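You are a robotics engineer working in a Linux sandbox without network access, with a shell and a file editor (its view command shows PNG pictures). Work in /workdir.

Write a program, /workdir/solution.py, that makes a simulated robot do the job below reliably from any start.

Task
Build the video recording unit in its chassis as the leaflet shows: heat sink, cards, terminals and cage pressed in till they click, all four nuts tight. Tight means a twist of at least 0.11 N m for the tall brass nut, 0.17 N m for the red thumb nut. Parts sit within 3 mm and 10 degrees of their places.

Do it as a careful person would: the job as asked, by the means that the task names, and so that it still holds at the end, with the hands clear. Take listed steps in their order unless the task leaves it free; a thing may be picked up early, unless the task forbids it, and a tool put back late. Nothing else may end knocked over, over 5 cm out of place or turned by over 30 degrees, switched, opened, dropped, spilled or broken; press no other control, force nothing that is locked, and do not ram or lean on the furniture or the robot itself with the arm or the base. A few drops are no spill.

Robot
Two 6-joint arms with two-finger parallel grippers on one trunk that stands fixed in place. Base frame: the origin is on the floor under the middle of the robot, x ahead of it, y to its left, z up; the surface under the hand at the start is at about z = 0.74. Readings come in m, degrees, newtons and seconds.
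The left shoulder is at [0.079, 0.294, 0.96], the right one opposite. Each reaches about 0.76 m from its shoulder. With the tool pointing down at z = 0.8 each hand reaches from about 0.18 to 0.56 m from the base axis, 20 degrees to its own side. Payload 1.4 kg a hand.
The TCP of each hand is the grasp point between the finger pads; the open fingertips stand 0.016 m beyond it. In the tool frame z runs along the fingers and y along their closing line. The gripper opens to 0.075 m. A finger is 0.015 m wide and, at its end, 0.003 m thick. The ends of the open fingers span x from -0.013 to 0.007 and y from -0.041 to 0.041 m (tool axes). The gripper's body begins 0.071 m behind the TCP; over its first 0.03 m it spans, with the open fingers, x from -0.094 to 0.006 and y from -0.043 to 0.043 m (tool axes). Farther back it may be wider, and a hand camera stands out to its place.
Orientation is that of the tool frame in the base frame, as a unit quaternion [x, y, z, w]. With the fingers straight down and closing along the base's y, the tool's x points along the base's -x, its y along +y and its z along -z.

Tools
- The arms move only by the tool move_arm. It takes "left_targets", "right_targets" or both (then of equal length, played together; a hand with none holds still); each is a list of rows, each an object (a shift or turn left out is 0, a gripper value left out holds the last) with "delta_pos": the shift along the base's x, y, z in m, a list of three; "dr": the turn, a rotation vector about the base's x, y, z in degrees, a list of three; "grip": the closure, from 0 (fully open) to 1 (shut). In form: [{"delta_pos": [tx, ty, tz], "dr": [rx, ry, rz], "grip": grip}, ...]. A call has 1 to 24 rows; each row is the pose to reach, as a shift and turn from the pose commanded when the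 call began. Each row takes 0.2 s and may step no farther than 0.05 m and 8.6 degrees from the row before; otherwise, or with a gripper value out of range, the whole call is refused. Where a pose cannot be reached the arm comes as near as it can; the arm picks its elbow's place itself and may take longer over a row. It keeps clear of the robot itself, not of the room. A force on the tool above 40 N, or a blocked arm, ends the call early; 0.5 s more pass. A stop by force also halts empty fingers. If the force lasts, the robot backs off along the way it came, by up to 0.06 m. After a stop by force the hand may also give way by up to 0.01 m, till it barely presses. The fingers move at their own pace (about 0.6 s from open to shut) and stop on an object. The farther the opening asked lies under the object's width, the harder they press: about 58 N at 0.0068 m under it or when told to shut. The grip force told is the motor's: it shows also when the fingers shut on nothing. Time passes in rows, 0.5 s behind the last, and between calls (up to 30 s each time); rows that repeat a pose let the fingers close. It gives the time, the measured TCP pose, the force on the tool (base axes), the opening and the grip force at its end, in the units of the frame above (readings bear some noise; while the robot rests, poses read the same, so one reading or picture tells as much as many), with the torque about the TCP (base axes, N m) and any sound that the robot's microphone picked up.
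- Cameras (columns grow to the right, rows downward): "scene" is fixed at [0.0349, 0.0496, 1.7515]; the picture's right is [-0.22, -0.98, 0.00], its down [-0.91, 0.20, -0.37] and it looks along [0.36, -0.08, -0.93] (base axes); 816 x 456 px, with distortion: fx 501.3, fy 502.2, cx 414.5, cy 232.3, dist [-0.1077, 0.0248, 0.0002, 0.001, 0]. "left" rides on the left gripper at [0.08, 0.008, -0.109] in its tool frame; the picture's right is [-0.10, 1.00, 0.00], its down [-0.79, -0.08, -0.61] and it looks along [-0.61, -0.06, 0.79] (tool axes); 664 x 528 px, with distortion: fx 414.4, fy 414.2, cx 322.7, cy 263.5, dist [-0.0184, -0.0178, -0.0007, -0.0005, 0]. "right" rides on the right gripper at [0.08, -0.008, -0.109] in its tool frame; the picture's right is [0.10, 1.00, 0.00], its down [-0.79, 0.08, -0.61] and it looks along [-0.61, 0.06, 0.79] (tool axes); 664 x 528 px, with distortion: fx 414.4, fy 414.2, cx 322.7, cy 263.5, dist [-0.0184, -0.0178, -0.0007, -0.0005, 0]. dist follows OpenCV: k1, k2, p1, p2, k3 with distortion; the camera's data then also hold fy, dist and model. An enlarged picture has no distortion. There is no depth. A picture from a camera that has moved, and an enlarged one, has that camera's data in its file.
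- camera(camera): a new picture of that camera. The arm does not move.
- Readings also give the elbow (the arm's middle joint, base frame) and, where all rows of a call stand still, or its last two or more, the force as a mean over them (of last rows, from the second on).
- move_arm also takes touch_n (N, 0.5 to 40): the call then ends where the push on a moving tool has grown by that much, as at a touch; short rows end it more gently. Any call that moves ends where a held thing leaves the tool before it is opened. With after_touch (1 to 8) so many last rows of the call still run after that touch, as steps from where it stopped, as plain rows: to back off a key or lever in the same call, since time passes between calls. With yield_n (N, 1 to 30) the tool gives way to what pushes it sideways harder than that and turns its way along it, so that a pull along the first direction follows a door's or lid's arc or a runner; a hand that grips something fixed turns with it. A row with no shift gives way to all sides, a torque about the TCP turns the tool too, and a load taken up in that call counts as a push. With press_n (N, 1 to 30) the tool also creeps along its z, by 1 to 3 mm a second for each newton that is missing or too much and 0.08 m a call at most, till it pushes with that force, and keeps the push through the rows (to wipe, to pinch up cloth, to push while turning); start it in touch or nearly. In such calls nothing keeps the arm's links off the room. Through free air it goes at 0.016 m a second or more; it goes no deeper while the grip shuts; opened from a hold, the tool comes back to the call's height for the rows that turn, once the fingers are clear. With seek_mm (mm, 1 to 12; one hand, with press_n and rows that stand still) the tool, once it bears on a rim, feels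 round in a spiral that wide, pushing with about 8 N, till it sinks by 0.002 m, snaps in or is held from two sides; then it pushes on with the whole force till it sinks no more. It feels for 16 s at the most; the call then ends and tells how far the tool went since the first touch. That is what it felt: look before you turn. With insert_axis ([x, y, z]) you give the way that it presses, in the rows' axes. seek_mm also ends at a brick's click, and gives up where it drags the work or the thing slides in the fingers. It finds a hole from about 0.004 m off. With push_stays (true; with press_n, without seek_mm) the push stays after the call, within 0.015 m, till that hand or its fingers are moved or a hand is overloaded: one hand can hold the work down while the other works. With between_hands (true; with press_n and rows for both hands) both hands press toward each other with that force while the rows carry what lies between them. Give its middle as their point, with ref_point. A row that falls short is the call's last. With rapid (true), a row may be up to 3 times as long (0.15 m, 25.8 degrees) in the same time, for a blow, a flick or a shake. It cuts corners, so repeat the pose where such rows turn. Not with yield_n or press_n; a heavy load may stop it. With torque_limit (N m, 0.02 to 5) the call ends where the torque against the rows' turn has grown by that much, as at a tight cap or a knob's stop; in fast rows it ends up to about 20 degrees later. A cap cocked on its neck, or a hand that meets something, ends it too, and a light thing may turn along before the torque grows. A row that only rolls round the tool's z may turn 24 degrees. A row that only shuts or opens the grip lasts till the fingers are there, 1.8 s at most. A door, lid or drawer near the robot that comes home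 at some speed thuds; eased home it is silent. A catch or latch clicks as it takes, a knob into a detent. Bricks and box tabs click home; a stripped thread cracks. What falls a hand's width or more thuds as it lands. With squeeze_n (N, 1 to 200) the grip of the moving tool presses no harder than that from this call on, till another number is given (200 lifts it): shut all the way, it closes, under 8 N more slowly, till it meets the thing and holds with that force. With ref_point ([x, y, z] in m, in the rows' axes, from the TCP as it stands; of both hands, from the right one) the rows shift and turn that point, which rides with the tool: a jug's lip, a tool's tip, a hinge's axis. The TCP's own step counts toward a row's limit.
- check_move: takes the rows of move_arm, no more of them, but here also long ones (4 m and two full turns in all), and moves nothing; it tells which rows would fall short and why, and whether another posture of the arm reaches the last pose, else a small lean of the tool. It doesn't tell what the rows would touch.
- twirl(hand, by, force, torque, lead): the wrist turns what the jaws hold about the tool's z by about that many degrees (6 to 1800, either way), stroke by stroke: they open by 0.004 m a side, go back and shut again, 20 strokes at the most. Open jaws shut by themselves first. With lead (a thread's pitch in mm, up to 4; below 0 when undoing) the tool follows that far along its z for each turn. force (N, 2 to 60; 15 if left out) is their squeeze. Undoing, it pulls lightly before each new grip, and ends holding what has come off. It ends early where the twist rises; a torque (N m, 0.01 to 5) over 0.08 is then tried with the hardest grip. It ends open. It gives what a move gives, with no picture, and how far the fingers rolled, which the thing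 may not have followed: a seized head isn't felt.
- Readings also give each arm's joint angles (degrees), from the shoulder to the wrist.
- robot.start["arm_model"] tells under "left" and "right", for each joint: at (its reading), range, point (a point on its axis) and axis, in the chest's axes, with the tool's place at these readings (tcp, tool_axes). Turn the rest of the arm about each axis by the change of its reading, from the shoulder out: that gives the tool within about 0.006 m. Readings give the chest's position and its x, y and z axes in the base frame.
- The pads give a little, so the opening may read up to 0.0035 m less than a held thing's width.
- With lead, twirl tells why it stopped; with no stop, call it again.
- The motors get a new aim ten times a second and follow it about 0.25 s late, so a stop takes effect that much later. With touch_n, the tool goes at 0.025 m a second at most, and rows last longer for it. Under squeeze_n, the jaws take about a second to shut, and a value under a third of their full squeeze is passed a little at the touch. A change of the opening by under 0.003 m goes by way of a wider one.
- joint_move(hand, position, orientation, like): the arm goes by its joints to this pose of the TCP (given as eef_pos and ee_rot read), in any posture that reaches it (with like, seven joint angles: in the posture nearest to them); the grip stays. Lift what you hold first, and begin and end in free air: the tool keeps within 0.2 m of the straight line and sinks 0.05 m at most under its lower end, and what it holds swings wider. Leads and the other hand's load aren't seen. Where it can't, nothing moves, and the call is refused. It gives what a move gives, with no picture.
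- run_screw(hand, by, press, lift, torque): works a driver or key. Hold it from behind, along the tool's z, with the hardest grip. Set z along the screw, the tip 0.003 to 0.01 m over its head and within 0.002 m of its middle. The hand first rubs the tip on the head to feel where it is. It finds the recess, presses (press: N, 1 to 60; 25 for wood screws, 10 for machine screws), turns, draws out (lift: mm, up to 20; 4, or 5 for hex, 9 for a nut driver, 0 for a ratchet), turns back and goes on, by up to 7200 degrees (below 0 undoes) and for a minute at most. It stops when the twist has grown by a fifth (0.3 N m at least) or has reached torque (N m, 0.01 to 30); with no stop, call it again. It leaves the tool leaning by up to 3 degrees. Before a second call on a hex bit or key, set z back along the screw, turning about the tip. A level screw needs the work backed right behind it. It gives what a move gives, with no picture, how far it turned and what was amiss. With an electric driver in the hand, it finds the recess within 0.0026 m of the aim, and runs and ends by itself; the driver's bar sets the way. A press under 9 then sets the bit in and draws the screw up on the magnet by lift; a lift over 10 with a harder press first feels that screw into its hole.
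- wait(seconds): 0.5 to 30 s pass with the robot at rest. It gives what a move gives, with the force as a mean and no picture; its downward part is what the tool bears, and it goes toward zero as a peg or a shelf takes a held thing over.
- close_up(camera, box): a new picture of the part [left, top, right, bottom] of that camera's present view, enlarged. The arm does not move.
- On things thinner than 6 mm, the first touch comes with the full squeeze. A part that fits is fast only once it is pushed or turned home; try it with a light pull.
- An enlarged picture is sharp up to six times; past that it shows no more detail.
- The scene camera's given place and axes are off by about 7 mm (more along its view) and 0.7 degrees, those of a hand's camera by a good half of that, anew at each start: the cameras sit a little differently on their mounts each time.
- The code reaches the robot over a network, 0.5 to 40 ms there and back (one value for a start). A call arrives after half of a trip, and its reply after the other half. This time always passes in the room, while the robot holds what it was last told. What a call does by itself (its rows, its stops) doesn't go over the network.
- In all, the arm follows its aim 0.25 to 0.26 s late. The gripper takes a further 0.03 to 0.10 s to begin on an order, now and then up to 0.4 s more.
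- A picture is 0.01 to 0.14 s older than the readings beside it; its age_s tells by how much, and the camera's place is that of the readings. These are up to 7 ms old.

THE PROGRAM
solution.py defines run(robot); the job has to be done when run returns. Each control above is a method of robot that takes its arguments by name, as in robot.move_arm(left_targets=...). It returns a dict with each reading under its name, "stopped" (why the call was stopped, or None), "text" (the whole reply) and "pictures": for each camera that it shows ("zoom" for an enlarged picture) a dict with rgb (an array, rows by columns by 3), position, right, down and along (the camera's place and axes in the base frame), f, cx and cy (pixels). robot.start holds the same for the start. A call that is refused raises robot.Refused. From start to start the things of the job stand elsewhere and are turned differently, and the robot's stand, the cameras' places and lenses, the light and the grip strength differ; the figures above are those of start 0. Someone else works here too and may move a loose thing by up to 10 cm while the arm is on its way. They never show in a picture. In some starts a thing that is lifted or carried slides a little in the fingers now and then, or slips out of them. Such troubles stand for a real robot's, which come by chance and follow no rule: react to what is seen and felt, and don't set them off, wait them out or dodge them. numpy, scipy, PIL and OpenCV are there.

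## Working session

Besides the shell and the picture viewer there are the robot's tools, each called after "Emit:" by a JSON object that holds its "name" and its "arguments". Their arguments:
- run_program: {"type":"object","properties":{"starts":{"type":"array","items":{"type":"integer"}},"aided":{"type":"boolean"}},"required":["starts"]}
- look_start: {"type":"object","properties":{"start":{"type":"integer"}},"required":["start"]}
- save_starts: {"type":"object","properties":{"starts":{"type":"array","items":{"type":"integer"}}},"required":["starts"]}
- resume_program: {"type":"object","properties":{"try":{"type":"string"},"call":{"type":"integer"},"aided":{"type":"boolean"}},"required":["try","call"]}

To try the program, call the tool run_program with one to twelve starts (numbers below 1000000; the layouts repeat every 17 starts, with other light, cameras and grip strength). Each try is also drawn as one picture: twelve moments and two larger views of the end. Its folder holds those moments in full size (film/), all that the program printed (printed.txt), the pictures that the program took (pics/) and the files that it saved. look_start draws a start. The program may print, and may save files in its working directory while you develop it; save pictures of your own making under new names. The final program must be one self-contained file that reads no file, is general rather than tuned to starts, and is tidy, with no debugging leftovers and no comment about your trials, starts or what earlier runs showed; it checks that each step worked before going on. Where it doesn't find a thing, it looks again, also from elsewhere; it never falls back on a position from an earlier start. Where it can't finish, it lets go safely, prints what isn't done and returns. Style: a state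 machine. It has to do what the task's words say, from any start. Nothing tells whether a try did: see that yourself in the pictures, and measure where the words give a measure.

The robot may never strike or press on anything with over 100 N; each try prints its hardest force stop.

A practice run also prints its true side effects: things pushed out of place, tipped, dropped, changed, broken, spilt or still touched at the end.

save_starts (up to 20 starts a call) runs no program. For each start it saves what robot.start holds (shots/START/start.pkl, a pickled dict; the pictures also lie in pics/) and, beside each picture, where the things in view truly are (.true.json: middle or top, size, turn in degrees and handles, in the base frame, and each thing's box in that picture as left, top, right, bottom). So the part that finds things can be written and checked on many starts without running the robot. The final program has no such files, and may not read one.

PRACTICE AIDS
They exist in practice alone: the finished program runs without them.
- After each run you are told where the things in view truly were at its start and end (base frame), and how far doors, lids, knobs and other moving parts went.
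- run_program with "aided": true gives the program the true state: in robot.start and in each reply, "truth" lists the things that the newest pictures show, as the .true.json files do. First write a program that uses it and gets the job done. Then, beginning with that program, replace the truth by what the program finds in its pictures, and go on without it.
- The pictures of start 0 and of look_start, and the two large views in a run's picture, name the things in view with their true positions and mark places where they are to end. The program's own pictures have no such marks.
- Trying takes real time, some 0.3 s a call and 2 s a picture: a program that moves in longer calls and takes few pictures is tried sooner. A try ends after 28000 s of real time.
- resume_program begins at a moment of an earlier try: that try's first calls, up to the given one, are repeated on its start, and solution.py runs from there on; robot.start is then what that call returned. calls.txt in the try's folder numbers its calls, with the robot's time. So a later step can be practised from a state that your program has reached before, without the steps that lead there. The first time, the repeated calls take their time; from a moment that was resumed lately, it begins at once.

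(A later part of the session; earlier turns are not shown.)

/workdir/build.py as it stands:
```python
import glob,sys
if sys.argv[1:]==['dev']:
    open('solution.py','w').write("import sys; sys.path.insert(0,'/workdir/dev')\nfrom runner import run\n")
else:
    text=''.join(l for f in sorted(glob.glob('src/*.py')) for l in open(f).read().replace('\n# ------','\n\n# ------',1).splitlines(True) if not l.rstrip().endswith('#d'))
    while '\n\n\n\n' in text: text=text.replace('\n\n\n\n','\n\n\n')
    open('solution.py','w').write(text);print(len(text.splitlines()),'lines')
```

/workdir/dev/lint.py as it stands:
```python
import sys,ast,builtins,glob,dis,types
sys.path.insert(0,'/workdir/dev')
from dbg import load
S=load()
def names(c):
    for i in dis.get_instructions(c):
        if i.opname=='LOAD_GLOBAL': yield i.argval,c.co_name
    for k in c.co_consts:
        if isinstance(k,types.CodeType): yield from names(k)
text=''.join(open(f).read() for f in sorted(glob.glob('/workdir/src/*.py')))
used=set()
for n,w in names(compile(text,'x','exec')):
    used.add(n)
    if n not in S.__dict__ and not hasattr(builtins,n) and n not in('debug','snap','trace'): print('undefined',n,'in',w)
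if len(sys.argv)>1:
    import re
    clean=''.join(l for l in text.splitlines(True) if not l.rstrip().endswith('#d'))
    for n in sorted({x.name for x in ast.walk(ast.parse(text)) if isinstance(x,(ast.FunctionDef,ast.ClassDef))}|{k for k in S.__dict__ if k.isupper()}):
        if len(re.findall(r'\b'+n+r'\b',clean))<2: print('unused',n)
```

```bash
cd /workdir; python build.py && python dev/lint.py; python -c "import solution"; cp solution.py tmp/final_036.py; rm -rf tmp/src_bak11; cp -r src tmp/src_bak11; wc solution.py; diff <(cat tmp/final_035.py) solution.py
```

```text
3089 lines
  3089  20553 160323 solution.py
374a375,378
> def leaflet_solid(*ends):
>     return Solid([(x, y, z) for x, z in ((117, TABLE_Z), (218, 260), (290, 260), (320, TABLE_Z)) for y in ends], "paper")
> 
> 
380,381c384,385
<                       box((25, 400), (-700, -338), (TABLE_Z, 30), "cloth"),
<                       Solid([(x, y, z) for x, z in ((117, TABLE_Z), (218, 260), (290, 260), (320, TABLE_Z)) for y in (-235, 196)], "paper")])
---
>                       box((25, 400), (-700, -338), (TABLE_Z, 30), "cloth"), leaflet_solid(-235, 196)])
> LEAFLET_ZONE = Model([leaflet_solid(-305, 222)])
1044c1048
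<         self.heard, self.whites, self.wary = "", [], 0.0
---
>         self.heard, self.whites, self.wary, self.setbacks = "", [], 0.0, []
1710c1714,1715
<     """The places where the colours of a kind of part show, the likeliest first, so many of its radii apart."""
---
>     """The places where the colours of a kind of part show, the likeliest first, so many of its radii apart.
>     Paper looks like steel, so that colour counts for nothing wherever the leaflet may stand."""
1711a1717,1718
>     if "steel" in SIGNS[kind][1]:
>         free = free & ~silhouettes(view, [(LEAFLET_ZONE, HERE)])
1782c1789
<         """The mat and the chassis with what has been built in."""
---
>         """The mat and the chassis with what has been built in and is not under the lid."""
1787c1794,1795
<         return self.remembered("unit", [thing for thing in self.things if thing.seated], joined)
---
>         seated = [thing for thing in self.things if thing.seated]
>         return self.remembered("unit", [thing for thing in seated if thing.kind in ("lid", "red nut")] or seated, joined)
2085a2094,2099
> def setback_cost(arm, tools):
>     """Tool poses cost the more, the more alike they are to those at which the arm has had trouble in this step."""
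>     return sum(weight * (np.linalg.norm(tools[..., :3, 3] - T[:3, 3], axis=-1) < 45)
>                * (0.25 + 0.75 * np.exp(4 * ((tools[..., :3, :3] * T[:3, :3]).sum((-2, -1)) - 3))) for T, weight in arm.setbacks)
> 
> 
2091c2105
<     cost += 4 * np.maximum(LEEWAY - spare, 0) + 4 * behind_trunk(arm, tools)
---
>     cost += 4 * np.maximum(LEEWAY - spare, 0) + 4 * behind_trunk(arm, tools) + setback_cost(arm, tools)
2385c2399
<         raise Trouble("the fingers did not get round the part")
---
>         raise Trouble(f"the fingers stopped {(-arm.miss(tool)).round().astype(int).tolist()} mm off their place round the part")
2607a2622,2623
> # How many troubles, or looks for a missing part, one step may take.
> PATIENCE = 30
2658,2660c2674
<             self.now.troubles += 1
<             self.now.misgrips += self.state is State.GRIP
<             self.now.misfits += self.state in (State.LOWER, State.PRESS)
---
>             self.note_trouble()
2662a2677,2687
>     def note_trouble(self):
>         """Counts a trouble and marks the tool pose that it came with, so that later plans try other ways."""
>         now, move = self.now, self.now.move
>         now.troubles += 1
>         now.misgrips += self.state is State.GRIP
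>         now.misfits += self.state in (State.LOWER, State.PRESS)
>         if self.state in (State.APPROACH, State.GRIP):
>             self.arms[move.side].setbacks.append((move.start @ move.pick, 1.5 + now.misgrips))
>         if self.state in (State.CARRY, State.ALIGN, State.LOWER, State.PRESS):
>             self.arm.setbacks.append((move.end @ move.grip, 0.6))
> 
2729,2734c2754,2764
<         """The part is not where it was thought to lie, or it has fallen: it is sought round that place."""
<         place = self.now.thing.middle if fallen_at is None else fallen_at
<         self.bench.misses += [(self.seat.kind, place)] * (fallen_at is None)
<         self.bench.forget(self.now.thing)
<         self.now.thing, self.now.lost_at, self.now.looks = None, place * (1, 1, 0), 0
<         self.now.troubles += 1
---
>         """The part is not where it was thought to lie, or it has fallen: it is sought round that place.
>         After a mere guess of the search, that search just goes on."""
>         now, thing = self.now, self.now.thing
>         place = thing.middle if fallen_at is None else fallen_at
>         self.bench.misses += [(thing.kind, place)] * (fallen_at is None)
>         if thing.aloft and thing.eye is not None and not thing.located:
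>             self.bench.things.remove(thing)
>         else:
>             self.bench.forget(thing)
>             now.lost_at, now.looks = place * (1, 1, 0), 0
>         now.thing, now.troubles = None, now.troubles + 1
2743a2774
>         """Finds the loose parts, and learns both arms' errors while the chassis is still open."""
2747a2779,2780
>         if not self.arms["right"].known:
>             self.use(self.arms["right"])
2751a2785,2786
>         for arm in self.arms.values():
>             arm.setbacks = []
2755a2791
>         """Looks for the part if none of its kind is known. A lost one is sought for a while before its twin is taken."""
2757c2793
<         if now.troubles > 20 or now.looks > 24:
---
>         if max(now.troubles, now.looks) > PATIENCE:
2759c2795
<         if bench.loose(kind):
---
>         if bench.loose(kind) and (now.lost_at is None or not bench.missing(kind) or now.looks > 4):
2762c2798
<         if now.looks == 10:
---
>         if now.looks % 12 == 10:
2805c2841
<         if move is None or now.plans > 24:
---
>         if move is None or now.plans > PATIENCE + 6:
2951c2987
<             return State.REACH_NUT if now.troubles < 20 else State.GIVE_UP
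---
>             return State.REACH_NUT if now.troubles < PATIENCE else State.GIVE_UP
3003c3039,3040
<         """Gets the hand clear after a trouble and takes the step up again where that is safe."""
---
>         """Gets the hand clear after a trouble and takes the step up again where that is safe.
>         A part that has left the fingers at its seat may have gone in."""
3005c3042
<         if now.troubles > 20:
---
>         if now.troubles > PATIENCE:
3012a3050,3053
>         if arm.load and np.linalg.norm(dropped - self.seat.place - arm.load.model.middle) < self.seat.depth + 30:
>             now.thing, dropped = Thing(self.seat.kind, pose(self.seat.place), aloft=True), None
>             now.thing.doubts = 1
>             self.bench.things.append(now.thing)
```

Emit:
{"name": "run_program", "arguments": {"starts": [164,165,166,167,168,169,170,171,172,173,174,175], "aided": false}}

```text
start 164: the program ran to its end; ended at 1811 s after 1099 calls; force stops 0; side effects: none; picture: runs/036_start164/film.png
truly, at the start (base frame, m): main board middle [0.525, 0.268, 0.764], turned -146.0 degrees; coin cell middle [0.339, 0.165, 0.76], turned -90.0 degrees; cooling fan middle [0.233, -0.156, 0.765], turned 160.0 degrees; dust filter middle [0.315, 0.105, 0.778], turned -90.0 degrees; video disk middle [0.35, -0.07, 0.785], turned -90.0 degrees; video disk middle [0.35, -0.135, 0.785], turned -90.0 degrees; recorder lid middle [0.518, -0.138, 0.791], turned -90.0 degrees; tall brass nut middle [0.41, 0.414, 0.751], turned -120.0 degrees; tall brass nut middle [0.427, -0.05, 0.761], turned -2.0 degrees; heat sink middle [0.302, 0.218, 0.759], turned -175.0 degrees; memory card middle [0.435, 0.255, 0.764], turned -90.0 degrees; power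 card middle [0.408, 0.29, 0.755], turned 177.0 degrees; alarm terminal middle [0.434, 0.403, 0.745], turned 0.0 degrees; alarm terminal middle [0.242, 0.164, 0.745], turned 177.0 degrees; disk cage middle [0.35, 0.015, 0.77], turned -90.0 degrees; red thumb nut middle [0.352, -0.168, 0.757], turned -90.0 degrees
truly, at the end (base frame, m): recorder lid middle [0.509, 0.088, 0.811], turned -90.0 degrees; red thumb nut middle [0.457, 0.063, 0.842], turned -130.0 degrees; red thumb nut middle [0.563, 0.063, 0.842], turned 167.0 degrees; red t-shirt middle [0.37, -0.42, 0.773]; grey washing basket middle [0.38, -0.426, 0.76], turned -90.0 degrees; teal t-shirt middle [0.624, 0.551, 0.772]
Trouble in lower: the board does not go in
The unit is built.

start 165: the program ran to its end; ended at 1759 s after 1074 calls; force stops 0; side effects: none; picture: runs/036_start165/film.png
truly, at the start (base frame, m): main board middle [0.534, 0.183, 0.765], turned -76.0 degrees; coin cell middle [0.339, 0.065, 0.76], turned -90.0 degrees; cooling fan middle [0.325, 0.309, 0.745], turned 31.0 degrees; dust filter middle [0.315, 0.005, 0.778], turned -90.0 degrees; video disk middle [0.35, -0.17, 0.785], turned -90.0 degrees; video disk middle [0.35, -0.235, 0.785], turned -90.0 degrees; recorder lid middle [0.518, -0.238, 0.791], turned -90.0 degrees; tall brass nut middle [0.258, 0.043, 0.761], turned 94.0 degrees; tall brass nut middle [0.391, 0.178, 0.761], turned -155.0 degrees; heat sink middle [0.414, 0.245, 0.759], turned -113.0 degrees; memory card middle [0.435, 0.155, 0.764], turned -90.0 degrees; power card middle [0.359, -0.014, 0.766], turned -23.0 degrees; alarm terminal middle [0.291, 0.321, 0.749], turned -90.0 degrees; alarm terminal middle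 [0.269, -0.094, 0.759], turned -160.0 degrees; disk cage middle [0.35, -0.085, 0.77], turned -90.0 degrees; red thumb nut middle [0.247, -0.176, 0.749], turned 45.0 degrees
truly, at the end (base frame, m): main board middle [0.52, 0.022, 0.767], turned -91.0 degrees; coin cell middle [0.504, -0.019, 0.771], turned -91.0 degrees; cooling fan middle [0.463, 0.028, 0.776], turned 90.0 degrees; dust filter middle [0.454, 0.028, 0.784], turned -90.0 degrees; video disk middle [0.509, -0.057, 0.794], turned -90.0 degrees; video disk middle [0.509, -0.089, 0.794], turned -90.0 degrees; recorder lid middle [0.509, -0.012, 0.811], turned -90.0 degrees; tall brass nut middle [0.487, 0.062, 0.773], turned 84.0 degrees; tall brass nut middle [0.54, -0.018, 0.773], turned 136.0 degrees; heat sink middle [0.516, 0.026, 0.772], turned -91.0 degrees; memory card middle [0.482, 0.014, 0.776], turned -91.0 degrees; power card middle [0.53, 0.064, 0.778], turned -90.0 degrees; alarm terminal middle [0.556, 0.011, 0.771], turned -90.0 degrees; alarm terminal middle [0.556, 0.043, 0.771], turned -90.0 degrees; disk cage middle [0.509, -0.073, 0.776], turned -90.0 degrees; red thumb nut middle [0.563, -0.038, 0.842], turned -153.0 degrees
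The unit is built.

start 166: the program ran to its end; ended at 1701 s after 989 calls; force stops 0; side effects: none; picture: runs/036_start166/film.png
truly, at the start (base frame, m): main board middle [0.238, 0.235, 0.76], turned 57.0 degrees; coin cell middle [0.289, 0.115, 0.76], turned -90.0 degrees; cooling fan middle [0.18, -0.072, 0.76], turned 109.0 degrees; dust filter middle [0.265, 0.055, 0.778], turned -90.0 degrees; video disk middle [0.3, -0.12, 0.785], turned -90.0 degrees; video disk middle [0.3, -0.185, 0.785], turned -90.0 degrees; recorder lid middle [0.468, -0.188, 0.791], turned -90.0 degrees; tall brass nut middle [0.401, 0.253, 0.761], turned 90.0 degrees; tall brass nut middle [0.367, 0.385, 0.751], turned -138.0 degrees; heat sink middle [0.218, 0.365, 0.749], turned -48.0 degrees; memory card middle [0.385, 0.205, 0.764], turned -90.0 degrees; power card middle [0.19, 0.056, 0.748], turned 0.0 degrees; alarm terminal middle [0.324, 0.351, 0.745], turned -12.0 degrees; alarm terminal middle [0.297, 0.034, 0.759], turned 117.0 degrees; disk cage middle [0.3, -0.035, 0.77], turned -90.0 degrees; red thumb nut middle [0.187, -0.164, 0.747], turned -80.0 degrees
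truly, at the end (base frame, m): recorder lid middle [0.459, 0.038, 0.811], turned -90.0 degrees; red thumb nut middle [0.407, 0.013, 0.842], turned -33.0 degrees; red thumb nut middle [0.513, 0.013, 0.842], turned 4.0 degrees; red t-shirt middle [0.32, -0.47, 0.773]; grey washing basket middle [0.33, -0.476, 0.76], turned -90.0 degrees; teal t-shirt middle [0.574, 0.501, 0.772]; cream washing basket middle [0.585, 0.51, 0.76], turned -90.0 degrees
The unit is built.

start 167: the program ran to its end; ended at 1839 s after 1119 calls; force stops 0; side effects: none; picture: runs/036_start167/film.png
truly, at the start (base frame, m): main board middle [0.592, 0.167, 0.765], turned -90.0 degrees; coin cell middle [0.389, 0.015, 0.76], turned -90.0 degrees; cooling fan middle [0.325, 0.145, 0.77], turned -97.0 degrees; dust filter middle [0.365, -0.045, 0.778], turned -90.0 degrees; video disk middle [0.4, -0.22, 0.785], turned -90.0 degrees; video disk middle [0.4, -0.285, 0.785], turned -90.0 degrees; recorder lid middle [0.568, -0.288, 0.791], turned -90.0 degrees; tall brass nut middle [0.495, 0.21, 0.761], turned 141.0 degrees; tall brass nut middle [0.319, -0.041, 0.761], turned -10.0 degrees; heat sink middle [0.43, 0.286, 0.749], turned 171.0 degrees; memory card middle [0.485, 0.105, 0.764], turned -90.0 degrees; power card middle [0.434, 0.121, 0.755], turned -85.0 degrees; alarm terminal middle [0.344, 0.225, 0.759], turned -149.0 degrees; alarm terminal middle [0.434, 0.08, 0.759], turned -176.0 degrees; disk cage middle [0.361, -0.141, 0.77], turned 67.0 degrees; red thumb nut middle [0.291, -0.387, 0.749], turned -16.0 degrees
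truly, at the end (base frame, m): main board middle [0.569, -0.029, 0.767], turned -91.0 degrees; coin cell middle [0.553, -0.069, 0.771], turned -91.0 degrees; cooling fan middle [0.512, -0.023, 0.776], turned -90.0 degrees; dust filter middle [0.501, -0.022, 0.784], turned -90.0 degrees; video disk middle [0.558, -0.107, 0.794], turned -91.0 degrees; video disk middle [0.558, -0.139, 0.794], turned -90.0 degrees; recorder lid middle [0.559, -0.062, 0.811], turned -90.0 degrees; tall brass nut middle [0.536, 0.012, 0.773], turned -27.0 degrees; tall brass nut middle [0.589, -0.068, 0.773], turned -59.0 degrees; heat sink middle [0.565, -0.024, 0.772], turned 90.0 degrees; memory card middle [0.531, -0.036, 0.776], turned -90.0 degrees; power card middle [0.579, 0.014, 0.778], turned -90.0 degrees; alarm terminal middle [0.605, -0.039, 0.771], turned -92.0 degrees; alarm terminal middle [0.605, -0.007, 0.771], turned 91.0 degrees; disk cage middle [0.559, -0.123, 0.776], turned 89.0 degrees; red thumb nut middle [0.506, -0.087, 0.842], turned 155.0 degrees
Trouble in press: the power card does not click
The unit is built.

start 168: the program ran to its end; ended at 1771 s after 1071 calls; force stops 0; side effects: none; picture: runs/036_start168/film.png
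truly, at the start (base frame, m): main board middle [0.579, 0.114, 0.765], turned 167.0 degrees; coin cell middle [0.39, -0.035, 0.76], turned -90.0 degrees; cooling fan middle [0.465, -0.059, 0.77], turned -128.0 degrees; dust filter middle [0.365, -0.095, 0.778], turned -90.0 degrees; video disk middle [0.4, -0.27, 0.785], turned -90.0 degrees; video disk middle [0.4, -0.335, 0.785], turned -90.0 degrees; recorder lid middle [0.568, -0.338, 0.791], turned -90.0 degrees; tall brass nut middle [0.493, 0.004, 0.761], turned -84.0 degrees; tall brass nut middle [0.441, 0.09, 0.761], turned 30.0 degrees; heat sink middle [0.348, 0.053, 0.759], turned 107.0 degrees; memory card middle [0.485, 0.055, 0.764], turned -90.0 degrees; power card middle [0.423, 0.173, 0.755], turned -95.0 degrees; alarm terminal middle [0.292, 0.014, 0.749], turned 52.0 degrees; alarm terminal middle [0.288, 0.084, 0.749], turned -21.0 degrees; disk cage middle [0.4, -0.185, 0.77], turned -90.0 degrees; red thumb nut middle [0.348, -0.426, 0.757], turned 129.0 degrees
truly, at the end (base frame, m): main board middle [0.57, -0.079, 0.767], turned -91.0 degrees; cooling fan middle [0.512, -0.073, 0.776], turned -90.0 degrees; video disk middle [0.559, -0.157, 0.794], turned -91.0 degrees; video disk middle [0.558, -0.189, 0.794], turned -91.0 degrees; recorder lid middle [0.559, -0.112, 0.811], turned -90.0 degrees; tall brass nut middle [0.536, -0.038, 0.773], turned -123.0 degrees; heat sink middle [0.566, -0.075, 0.772], turned 89.0 degrees; power card middle [0.581, -0.036, 0.778], turned -91.0 degrees; disk cage middle [0.559, -0.173, 0.776], turned -91.0 degrees; red thumb nut middle [0.612, -0.138, 0.842], turned 151.0 degrees; red thumb nut middle [0.506, -0.137, 0.842], turned -55.0 degrees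; red t-shirt middle [0.42, -0.62, 0.773]; grey washing basket middle [0.43, -0.626, 0.76], turned -90.0 degrees
The unit is built.

start 169: the program ran to its end; ended at 1943 s after 1198 calls; force stops 0; side effects: none; picture: runs/036_start169/film.png
truly, at the start (base frame, m): main board middle [0.592, 0.167, 0.765], turned -90.0 degrees; coin cell middle [0.39, 0.015, 0.76], turned -90.0 degrees; cooling fan middle [0.427, -0.339, 0.77], turned 96.0 degrees; dust filter middle [0.365, -0.045, 0.778], turned -90.0 degrees; video disk middle [0.4, -0.22, 0.785], turned -90.0 degrees; video disk middle [0.4, -0.285, 0.785], turned -90.0 degrees; recorder lid middle [0.568, -0.288, 0.791], turned -90.0 degrees; tall brass nut middle [0.426, 0.112, 0.761], turned -86.0 degrees; tall brass nut middle [0.345, 0.004, 0.761], turned 69.0 degrees; heat sink middle [0.434, 0.261, 0.749], turned 140.0 degrees; memory card middle [0.485, 0.105, 0.764], turned -90.0 degrees; power card middle [0.316, -0.062, 0.755], turned 30.0 degrees; alarm terminal middle [0.37, 0.077, 0.759], turned 40.0 degrees; alarm terminal middle [0.289, -0.133, 0.745], turned 61.0 degrees; disk cage middle [0.401, -0.114, 0.77], turned -86.0 degrees; red thumb nut middle [0.293, -0.307, 0.752], turned -87.0 degrees
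truly, at the end (base frame, m): main board middle [0.569, -0.028, 0.767], turned -91.0 degrees; coin cell middle [0.553, -0.068, 0.771], turned -91.0 degrees; dust filter middle [0.502, -0.023, 0.784], turned -91.0 degrees; video disk middle [0.558, -0.107, 0.794], turned -90.0 degrees; video disk middle [0.558, -0.139, 0.794], turned -90.0 degrees; recorder lid middle [0.559, -0.062, 0.811], turned -90.0 degrees; tall brass nut middle [0.589, -0.068, 0.773], turned -169.0 degrees; tall brass nut middle [0.536, 0.012, 0.773], turned 20.0 degrees; heat sink middle [0.565, -0.024, 0.772], turned 90.0 degrees; memory card middle [0.531, -0.036, 0.776], turned -90.0 degrees; power card middle [0.579, 0.015, 0.778], turned -90.0 degrees; alarm terminal middle [0.605, -0.038, 0.771], turned -90.0 degrees; disk cage middle [0.559, -0.123, 0.776], turned -90.0 degrees; red thumb nut middle [0.506, -0.087, 0.842], turned -100.0 degrees; red thumb nut middle [0.612, -0.088, 0.842], turned -165.0 degrees; red t-shirt middle [0.42, -0.57, 0.773]
Trouble in press: the terminal does not click
The unit is built.

start 170: the program ran to its end; ended at 1863 s after 1168 calls; force stops 0; side effects: none; picture: runs/036_start170/film.png
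truly, at the start (base frame, m): main board middle [0.379, 0.344, 0.747], turned -87.0 degrees; coin cell middle [0.389, 0.065, 0.76], turned -90.0 degrees; cooling fan middle [0.278, -0.129, 0.745], turned 84.0 degrees; dust filter middle [0.365, 0.005, 0.778], turned -90.0 degrees; video disk middle [0.4, -0.17, 0.785], turned -90.0 degrees; video disk middle [0.4, -0.235, 0.785], turned -90.0 degrees; recorder lid middle [0.548, -0.239, 0.791], turned 81.0 degrees; tall brass nut middle [0.654, 0.196, 0.761], turned 33.0 degrees; tall brass nut middle [0.369, -0.037, 0.761], turned -177.0 degrees; heat sink middle [0.606, 0.131, 0.759], turned -176.0 degrees; memory card middle [0.485, 0.155, 0.764], turned -90.0 degrees; power card middle [0.284, 0.157, 0.756], turned 30.0 degrees; alarm terminal middle [0.355, 0.181, 0.759], turned 29.0 degrees; alarm terminal middle [0.272, -0.076, 0.749], turned -96.0 degrees; disk cage middle [0.4, -0.085, 0.77], turned -90.0 degrees; red thumb nut middle [0.314, -0.327, 0.757], turned 113.0 degrees
truly, at the end (base frame, m): recorder lid middle [0.559, -0.012, 0.811], turned -90.0 degrees; red thumb nut middle [0.506, -0.037, 0.842], turned 72.0 degrees; red thumb nut middle [0.612, -0.038, 0.842], turned 91.0 degrees; red t-shirt middle [0.42, -0.52, 0.773]; grey washing basket middle [0.43, -0.526, 0.76], turned -90.0 degrees
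The unit is built.

start 171: the program ran to its end; ended at 2207 s after 1424 calls; force stops 0; side effects: none; picture: runs/036_start171/film.png
truly, at the start (base frame, m): main board middle [0.642, 0.267, 0.765], turned -90.0 degrees; coin cell middle [0.439, 0.115, 0.76], turned -90.0 degrees; cooling fan middle [0.377, 0.276, 0.77], turned 167.0 degrees; dust filter middle [0.415, 0.055, 0.778], turned -90.0 degrees; video disk middle [0.45, -0.12, 0.785], turned -90.0 degrees; video disk middle [0.45, -0.185, 0.785], turned -90.0 degrees; recorder lid middle [0.61, -0.181, 0.791], turned 89.0 degrees; tall brass nut middle [0.518, 0.045, 0.761], turned 176.0 degrees; tall brass nut middle [0.669, 0.182, 0.761], turned -133.0 degrees; heat sink middle [0.604, 0.168, 0.759], turned -80.0 degrees; memory card middle [0.535, 0.205, 0.764], turned -90.0 degrees; power card middle [0.361, 0.189, 0.755], turned -23.0 degrees; alarm terminal middle [0.486, 0.325, 0.759], turned 62.0 degrees; alarm terminal middle [0.338, 0.331, 0.752], turned -158.0 degrees; disk cage middle [0.357, -0.001, 0.77], turned -177.0 degrees; red thumb nut middle [0.328, -0.108, 0.747], turned 143.0 degrees
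truly, at the end (base frame, m): recorder lid middle [0.609, 0.038, 0.811], turned -90.0 degrees; red thumb nut middle [0.662, 0.013, 0.842], turned 128.0 degrees; red thumb nut middle [0.556, 0.013, 0.842], turned 33.0 degrees; red t-shirt middle [0.47, -0.47, 0.773]; grey washing basket middle [0.48, -0.476, 0.76], turned -90.0 degrees
Trouble in press: the terminal does not click
Trouble in press: the terminal does not click
Trouble in carry: the arm was stopped on its way
Trouble in carry: the arm was stopped on its way
Trouble in release: something is in the hand's way
The unit is built.

start 172: the program ran to its end; ended at 2134 s after 1379 calls; force stops 0; side effects: none; picture: runs/036_start172/film.png
truly, at the start (base frame, m): main board middle [0.636, 0.11, 0.765], turned -22.0 degrees; coin cell middle [0.439, -0.035, 0.76], turned -90.0 degrees; cooling fan middle [0.334, -0.329, 0.765], turned 158.0 degrees; dust filter middle [0.415, -0.095, 0.778], turned -90.0 degrees; video disk middle [0.45, -0.27, 0.785], turned -90.0 degrees; video disk middle [0.45, -0.335, 0.785], turned -90.0 degrees; recorder lid middle [0.618, -0.338, 0.791], turned -90.0 degrees; tall brass nut middle [0.74, 0.107, 0.751], turned -59.0 degrees; tall brass nut middle [0.478, -0.086, 0.761], turned 90.0 degrees; heat sink middle [0.51, 0.189, 0.757], turned -45.0 degrees; memory card middle [0.535, 0.055, 0.764], turned -90.0 degrees; power card middle [0.414, 0.198, 0.747], turned -109.0 degrees; alarm terminal middle [0.337, 0.017, 0.749], turned 120.0 degrees; alarm terminal middle [0.442, -0.078, 0.759], turned 163.0 degrees; disk cage middle [0.346, -0.12, 0.768], turned 11.0 degrees; red thumb nut middle [0.408, -0.222, 0.757], turned -37.0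 degrees
truly, at the end (base frame, m): coin cell middle [0.604, -0.119, 0.771], turned -90.0 degrees; dust filter middle [0.553, -0.073, 0.784], turned -90.0 degrees; video disk middle [0.608, -0.157, 0.794], turned -90.0 degrees; recorder lid middle [0.609, -0.113, 0.811], turned -90.0 degrees; tall brass nut middle [0.585, -0.038, 0.773], turned 177.0 degrees; tall brass nut middle [0.639, -0.119, 0.773], turned -101.0 degrees; heat sink middle [0.616, -0.075, 0.772], turned -90.0 degrees; memory card middle [0.582, -0.086, 0.776], turned -91.0 degrees; power card middle [0.63, -0.036, 0.778], turned -91.0 degrees; alarm terminal middle [0.656, -0.057, 0.771], turned 89.0 degrees; disk cage middle [0.608, -0.173, 0.776], turned -91.0 degrees; red thumb nut middle [0.556, -0.137, 0.842], turned 34.0 degrees; red thumb nut middle [0.662, -0.138, 0.842], turned 178.0 degrees; red t-shirt middle [0.47, -0.62, 0.773]; grey washing basket middle [0.48, -0.626, 0.76], turned -90.0 degrees
Trouble in grip: the fingers stopped [1, -1, 8] mm off their place round the part
Trouble in lower: the power card does not go in
Trouble in lower: the lid does not go in
The unit is built.

start 173: the program ran to its end; ended at 1950 s after 1163 calls; force stops 0; side effects: none; picture: runs/036_start173/film.png
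truly, at the start (base frame, m): main board middle [0.492, 0.317, 0.765], turned -90.0 degrees; coin cell middle [0.289, 0.165, 0.76], turned -90.0 degrees; cooling fan middle [0.246, 0.309, 0.77], turned -88.0 degrees; dust filter middle [0.265, 0.105, 0.778], turned -90.0 degrees; video disk middle [0.3, -0.07, 0.785], turned -90.0 degrees; video disk middle [0.3, -0.135, 0.785], turned -90.0 degrees; recorder lid middle [0.468, -0.138, 0.791], turned -90.0 degrees; tall brass nut middle [0.24, 0.199, 0.761], turned -166.0 degrees; tall brass nut middle [0.243, 0.419, 0.751], turned -77.0 degrees; heat sink middle [0.238, 0.253, 0.759], turned 35.0 degrees; memory card middle [0.385, 0.255, 0.764], turned -90.0 degrees; power card middle [0.31, 0.394, 0.75], turned -112.0 degrees; alarm terminal middle [0.321, 0.332, 0.759], turned 95.0 degrees; alarm terminal middle [0.329, 0.195, 0.759], turned 149.0 degrees; disk cage middle [0.3, 0.015, 0.77], turned -90.0 degrees; red thumb nut middle [0.206, -0.008, 0.757], turned -171.0 degrees
truly, at the end (base frame, m): recorder lid middle [0.459, 0.089, 0.811], turned -90.0 degrees; red thumb nut middle [0.512, 0.063, 0.842], turned -12.0 degrees; red thumb nut middle [0.406, 0.063, 0.842], turned -90.0 degrees; red t-shirt middle [0.32, -0.42, 0.773]; grey washing basket middle [0.33, -0.426, 0.76], turned -90.0 degrees; teal t-shirt middle [0.574, 0.551, 0.772]; cream washing basket middle [0.585, 0.56, 0.76], turned -90.0 degrees
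Trouble in grip: the fingers stopped [0, -2, 3] mm off their place round the part
Trouble in grip: the fingers did not close on the power card
Trouble in lower: the red nut does not go in
Trouble in lower: the red nut does not go in
Trouble in lower: the red nut does not go in
The unit is built.

start 174: the program ran to its end; ended at 1877 s after 1163 calls; force stops 0; side effects: none; picture: runs/036_start174/film.png
truly, at the start (base frame, m): main board middle [0.563, 0.079, 0.765], turned -180.0 degrees; coin cell middle [0.389, -0.035, 0.76], turned -90.0 degrees; cooling fan middle [0.455, 0.144, 0.77], turned -2.0 degrees; dust filter middle [0.365, -0.095, 0.778], turned -90.0 degrees; video disk middle [0.4, -0.27, 0.785], turned -90.0 degrees; video disk middle [0.4, -0.335, 0.785], turned -90.0 degrees; recorder lid middle [0.568, -0.338, 0.791], turned -90.0 degrees; tall brass nut middle [0.309, -0.111, 0.761], turned 106.0 degrees; tall brass nut middle [0.366, -0.234, 0.761], turned 95.0 degrees; heat sink middle [0.443, 0.247, 0.749], turned 45.0 degrees; memory card middle [0.485, 0.055, 0.764], turned -90.0 degrees; power card middle [0.291, -0.065, 0.756], turned -18.0 degrees; alarm terminal middle [0.345, 0.199, 0.749], turned -7.0 degrees; alarm terminal middle [0.324, 0.021, 0.759], turned 45.0 degrees; disk cage middle [0.4, -0.185, 0.77], turned -90.0 degrees; red thumb nut middle [0.325, -0.394, 0.757], turned 66.0 degrees
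truly, at the end (base frame, m): main board middle [0.57, -0.079, 0.767], turned -91.0 degrees; coin cell middle [0.553, -0.119, 0.771], turned -91.0 degrees; cooling fan middle [0.512, -0.072, 0.776], turned 89.0 degrees; recorder lid middle [0.559, -0.112, 0.811], turned -91.0 degrees; tall brass nut middle [0.59, -0.118, 0.773], turned 83.0 degrees; tall brass nut middle [0.536, -0.038, 0.773], turned 55.0 degrees; heat sink middle [0.566, -0.075, 0.772], turned 89.0 degrees; memory card middle [0.532, -0.086, 0.776], turned -90.0 degrees; power card middle [0.58, -0.036, 0.778], turned -91.0 degrees; alarm terminal middle [0.606, -0.089, 0.771], turned -91.0 degrees; alarm terminal middle [0.606, -0.057, 0.771], turned -90.0 degrees; disk cage middle [0.559, -0.173, 0.776], turned -91.0 degrees; red thumb nut middle [0.612, -0.138, 0.842], turned -26.0 degrees; red thumb nut middle [0.506, -0.137, 0.842], turned -92.0 degrees; red t-shirt middle [0.42, -0.62, 0.773]; grey washing basket middle [0.43, -0.626, 0.76], turned -90.0 degrees
Trouble in lower: the disk does not go in
Trouble in align: the arm was stopped
The unit is built.

start 175: the program ran to its end; ended at 1923 s after 1213 calls; force stops 0; side effects: none; picture: runs/036_start175/film.png
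truly, at the start (base frame, m): main board middle [0.566, 0.188, 0.765], turned -13.0 degrees; coin cell middle [0.389, 0.015, 0.76], turned -90.0 degrees; cooling fan middle [0.354, 0.247, 0.76], turned 24.0 degrees; dust filter middle [0.365, -0.045, 0.778], turned -90.0 degrees; video disk middle [0.4, -0.22, 0.785], turned -90.0 degrees; video disk middle [0.4, -0.285, 0.785], turned -90.0 degrees; recorder lid middle [0.568, -0.288, 0.791], turned -90.0 degrees; tall brass nut middle [0.479, 0.241, 0.751], turned 0.0 degrees; tall brass nut middle [0.312, 0.082, 0.761], turned -37.0 degrees; heat sink middle [0.298, 0.036, 0.757], turned 128.0 degrees; memory card middle [0.485, 0.105, 0.764], turned -90.0 degrees; power card middle [0.441, 0.223, 0.755], turned 76.0 degrees; alarm terminal middle [0.434, 0.295, 0.749], turned -174.0 degrees; alarm terminal middle [0.41, -0.055, 0.76], turned -75.0 degrees; disk cage middle [0.4, -0.135, 0.77], turned -90.0 degrees; red thumb nut middle [0.42, -0.323, 0.757], turned -15.0 degrees
truly, at the end (base frame, m): main board middle [0.569, -0.029, 0.767], turned -90.0 degrees; coin cell middle [0.553, -0.069, 0.771], turned -91.0 degrees; cooling fan middle [0.512, -0.023, 0.776], turned 89.0 degrees; recorder lid middle [0.558, -0.063, 0.811], turned -90.0 degrees; tall brass nut middle [0.535, 0.011, 0.773], turned -32.0 degrees; tall brass nut middle [0.589, -0.069, 0.773], turned -99.0 degrees; heat sink middle [0.565, -0.025, 0.772], turned -90.0 degrees; memory card middle [0.531, -0.037, 0.776], turned -90.0 degrees; power card middle [0.579, 0.014, 0.778], turned 90.0 degrees; alarm terminal middle [0.605, -0.039, 0.771], turned -90.0 degrees; alarm terminal middle [0.605, -0.007, 0.771], turned -90.0 degrees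; disk cage middle [0.559, -0.124, 0.776], turned -90.0 degrees; red thumb nut middle [0.506, -0.088, 0.842], turned 55.0 degrees; red thumb nut middle [0.612, -0.089, 0.842], turned 54.0 degrees; red t-shirt middle [0.42, -0.57, 0.773]; grey washing basket middle [0.43, -0.576, 0.76], turned -90.0 degrees
Trouble in press: the terminal does not click
Trouble in press: the terminal does not click
Trouble in press: the terminal does not click
Trouble in lower: the disk does not go in
The unit is built.
```

```bash
cd /workdir; ls runs/036_start171 runs/036_start171/film; ls runs/036_start171/pics | wc -l; tail -5 runs/036_start171/calls.txt; cat dev/fs.py
```

```text
runs/036_start171:
calls.txt
film
film.png
pics
printed.txt
solution.py

runs/036_start171/film:
00_0s.png
01_51s.png
02_130s.png
03_210s.png
04_328s.png
05_501s.png
06_766s.png
07_942s.png
08_1168s.png
09_1438s.png
10_1969s.png
11_2207s.png
504
1420 2201.2 s move_arm
1421 2201.2 s camera
1422 2201.2 s close_up
1423 2206.1 s move_arm
1424 2207.1 s wait
import sys,glob,cv2,numpy as np
run=sys.argv[1];cols=int(sys.argv[3]);w=int(sys.argv[4]);out=sys.argv[5] if len(sys.argv)>5 else 'a'
files={int(f.split('/')[-1].split('_')[0]):f for f in glob.glob(f'/workdir/runs/{run}/pics/*.png')}
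ns=[]
for s in sys.argv[2].split(','):
    if '-' in s:
        kind=''
        if s[-1] in 'zc': kind=s[-1];s=s[:-1]
        a,b=map(int,s.split('-'));ns+=[n for n in sorted(files) if a<=n<=b and (kind=='' or ('zoom' in files[n])==(kind=='z'))]
    else: ns.append(int(s))
h=int(w*528/664);rows=-(-len(ns)//cols);S=np.zeros((rows*h,cols*w,3),np.uint8)
for k,n in enumerate(ns):
    im=cv2.imread(files[n]);s=min(w/im.shape[1],h/im.shape[0]);im=cv2.resize(im,None,fx=s,fy=s,interpolation=cv2.INTER_AREA)[:h,:w]
    cv2.putText(im,files[n].split('/')[-1][:-4],(3,14),0,0.5,(0,255,255),1)
    S[k//cols*h:k//cols*h+im.shape[0],k%cols*w:k%cols*w+im.shape[1]]=im
cv2.imwrite(f'/workdir/tmp/{out}.png',S)
```

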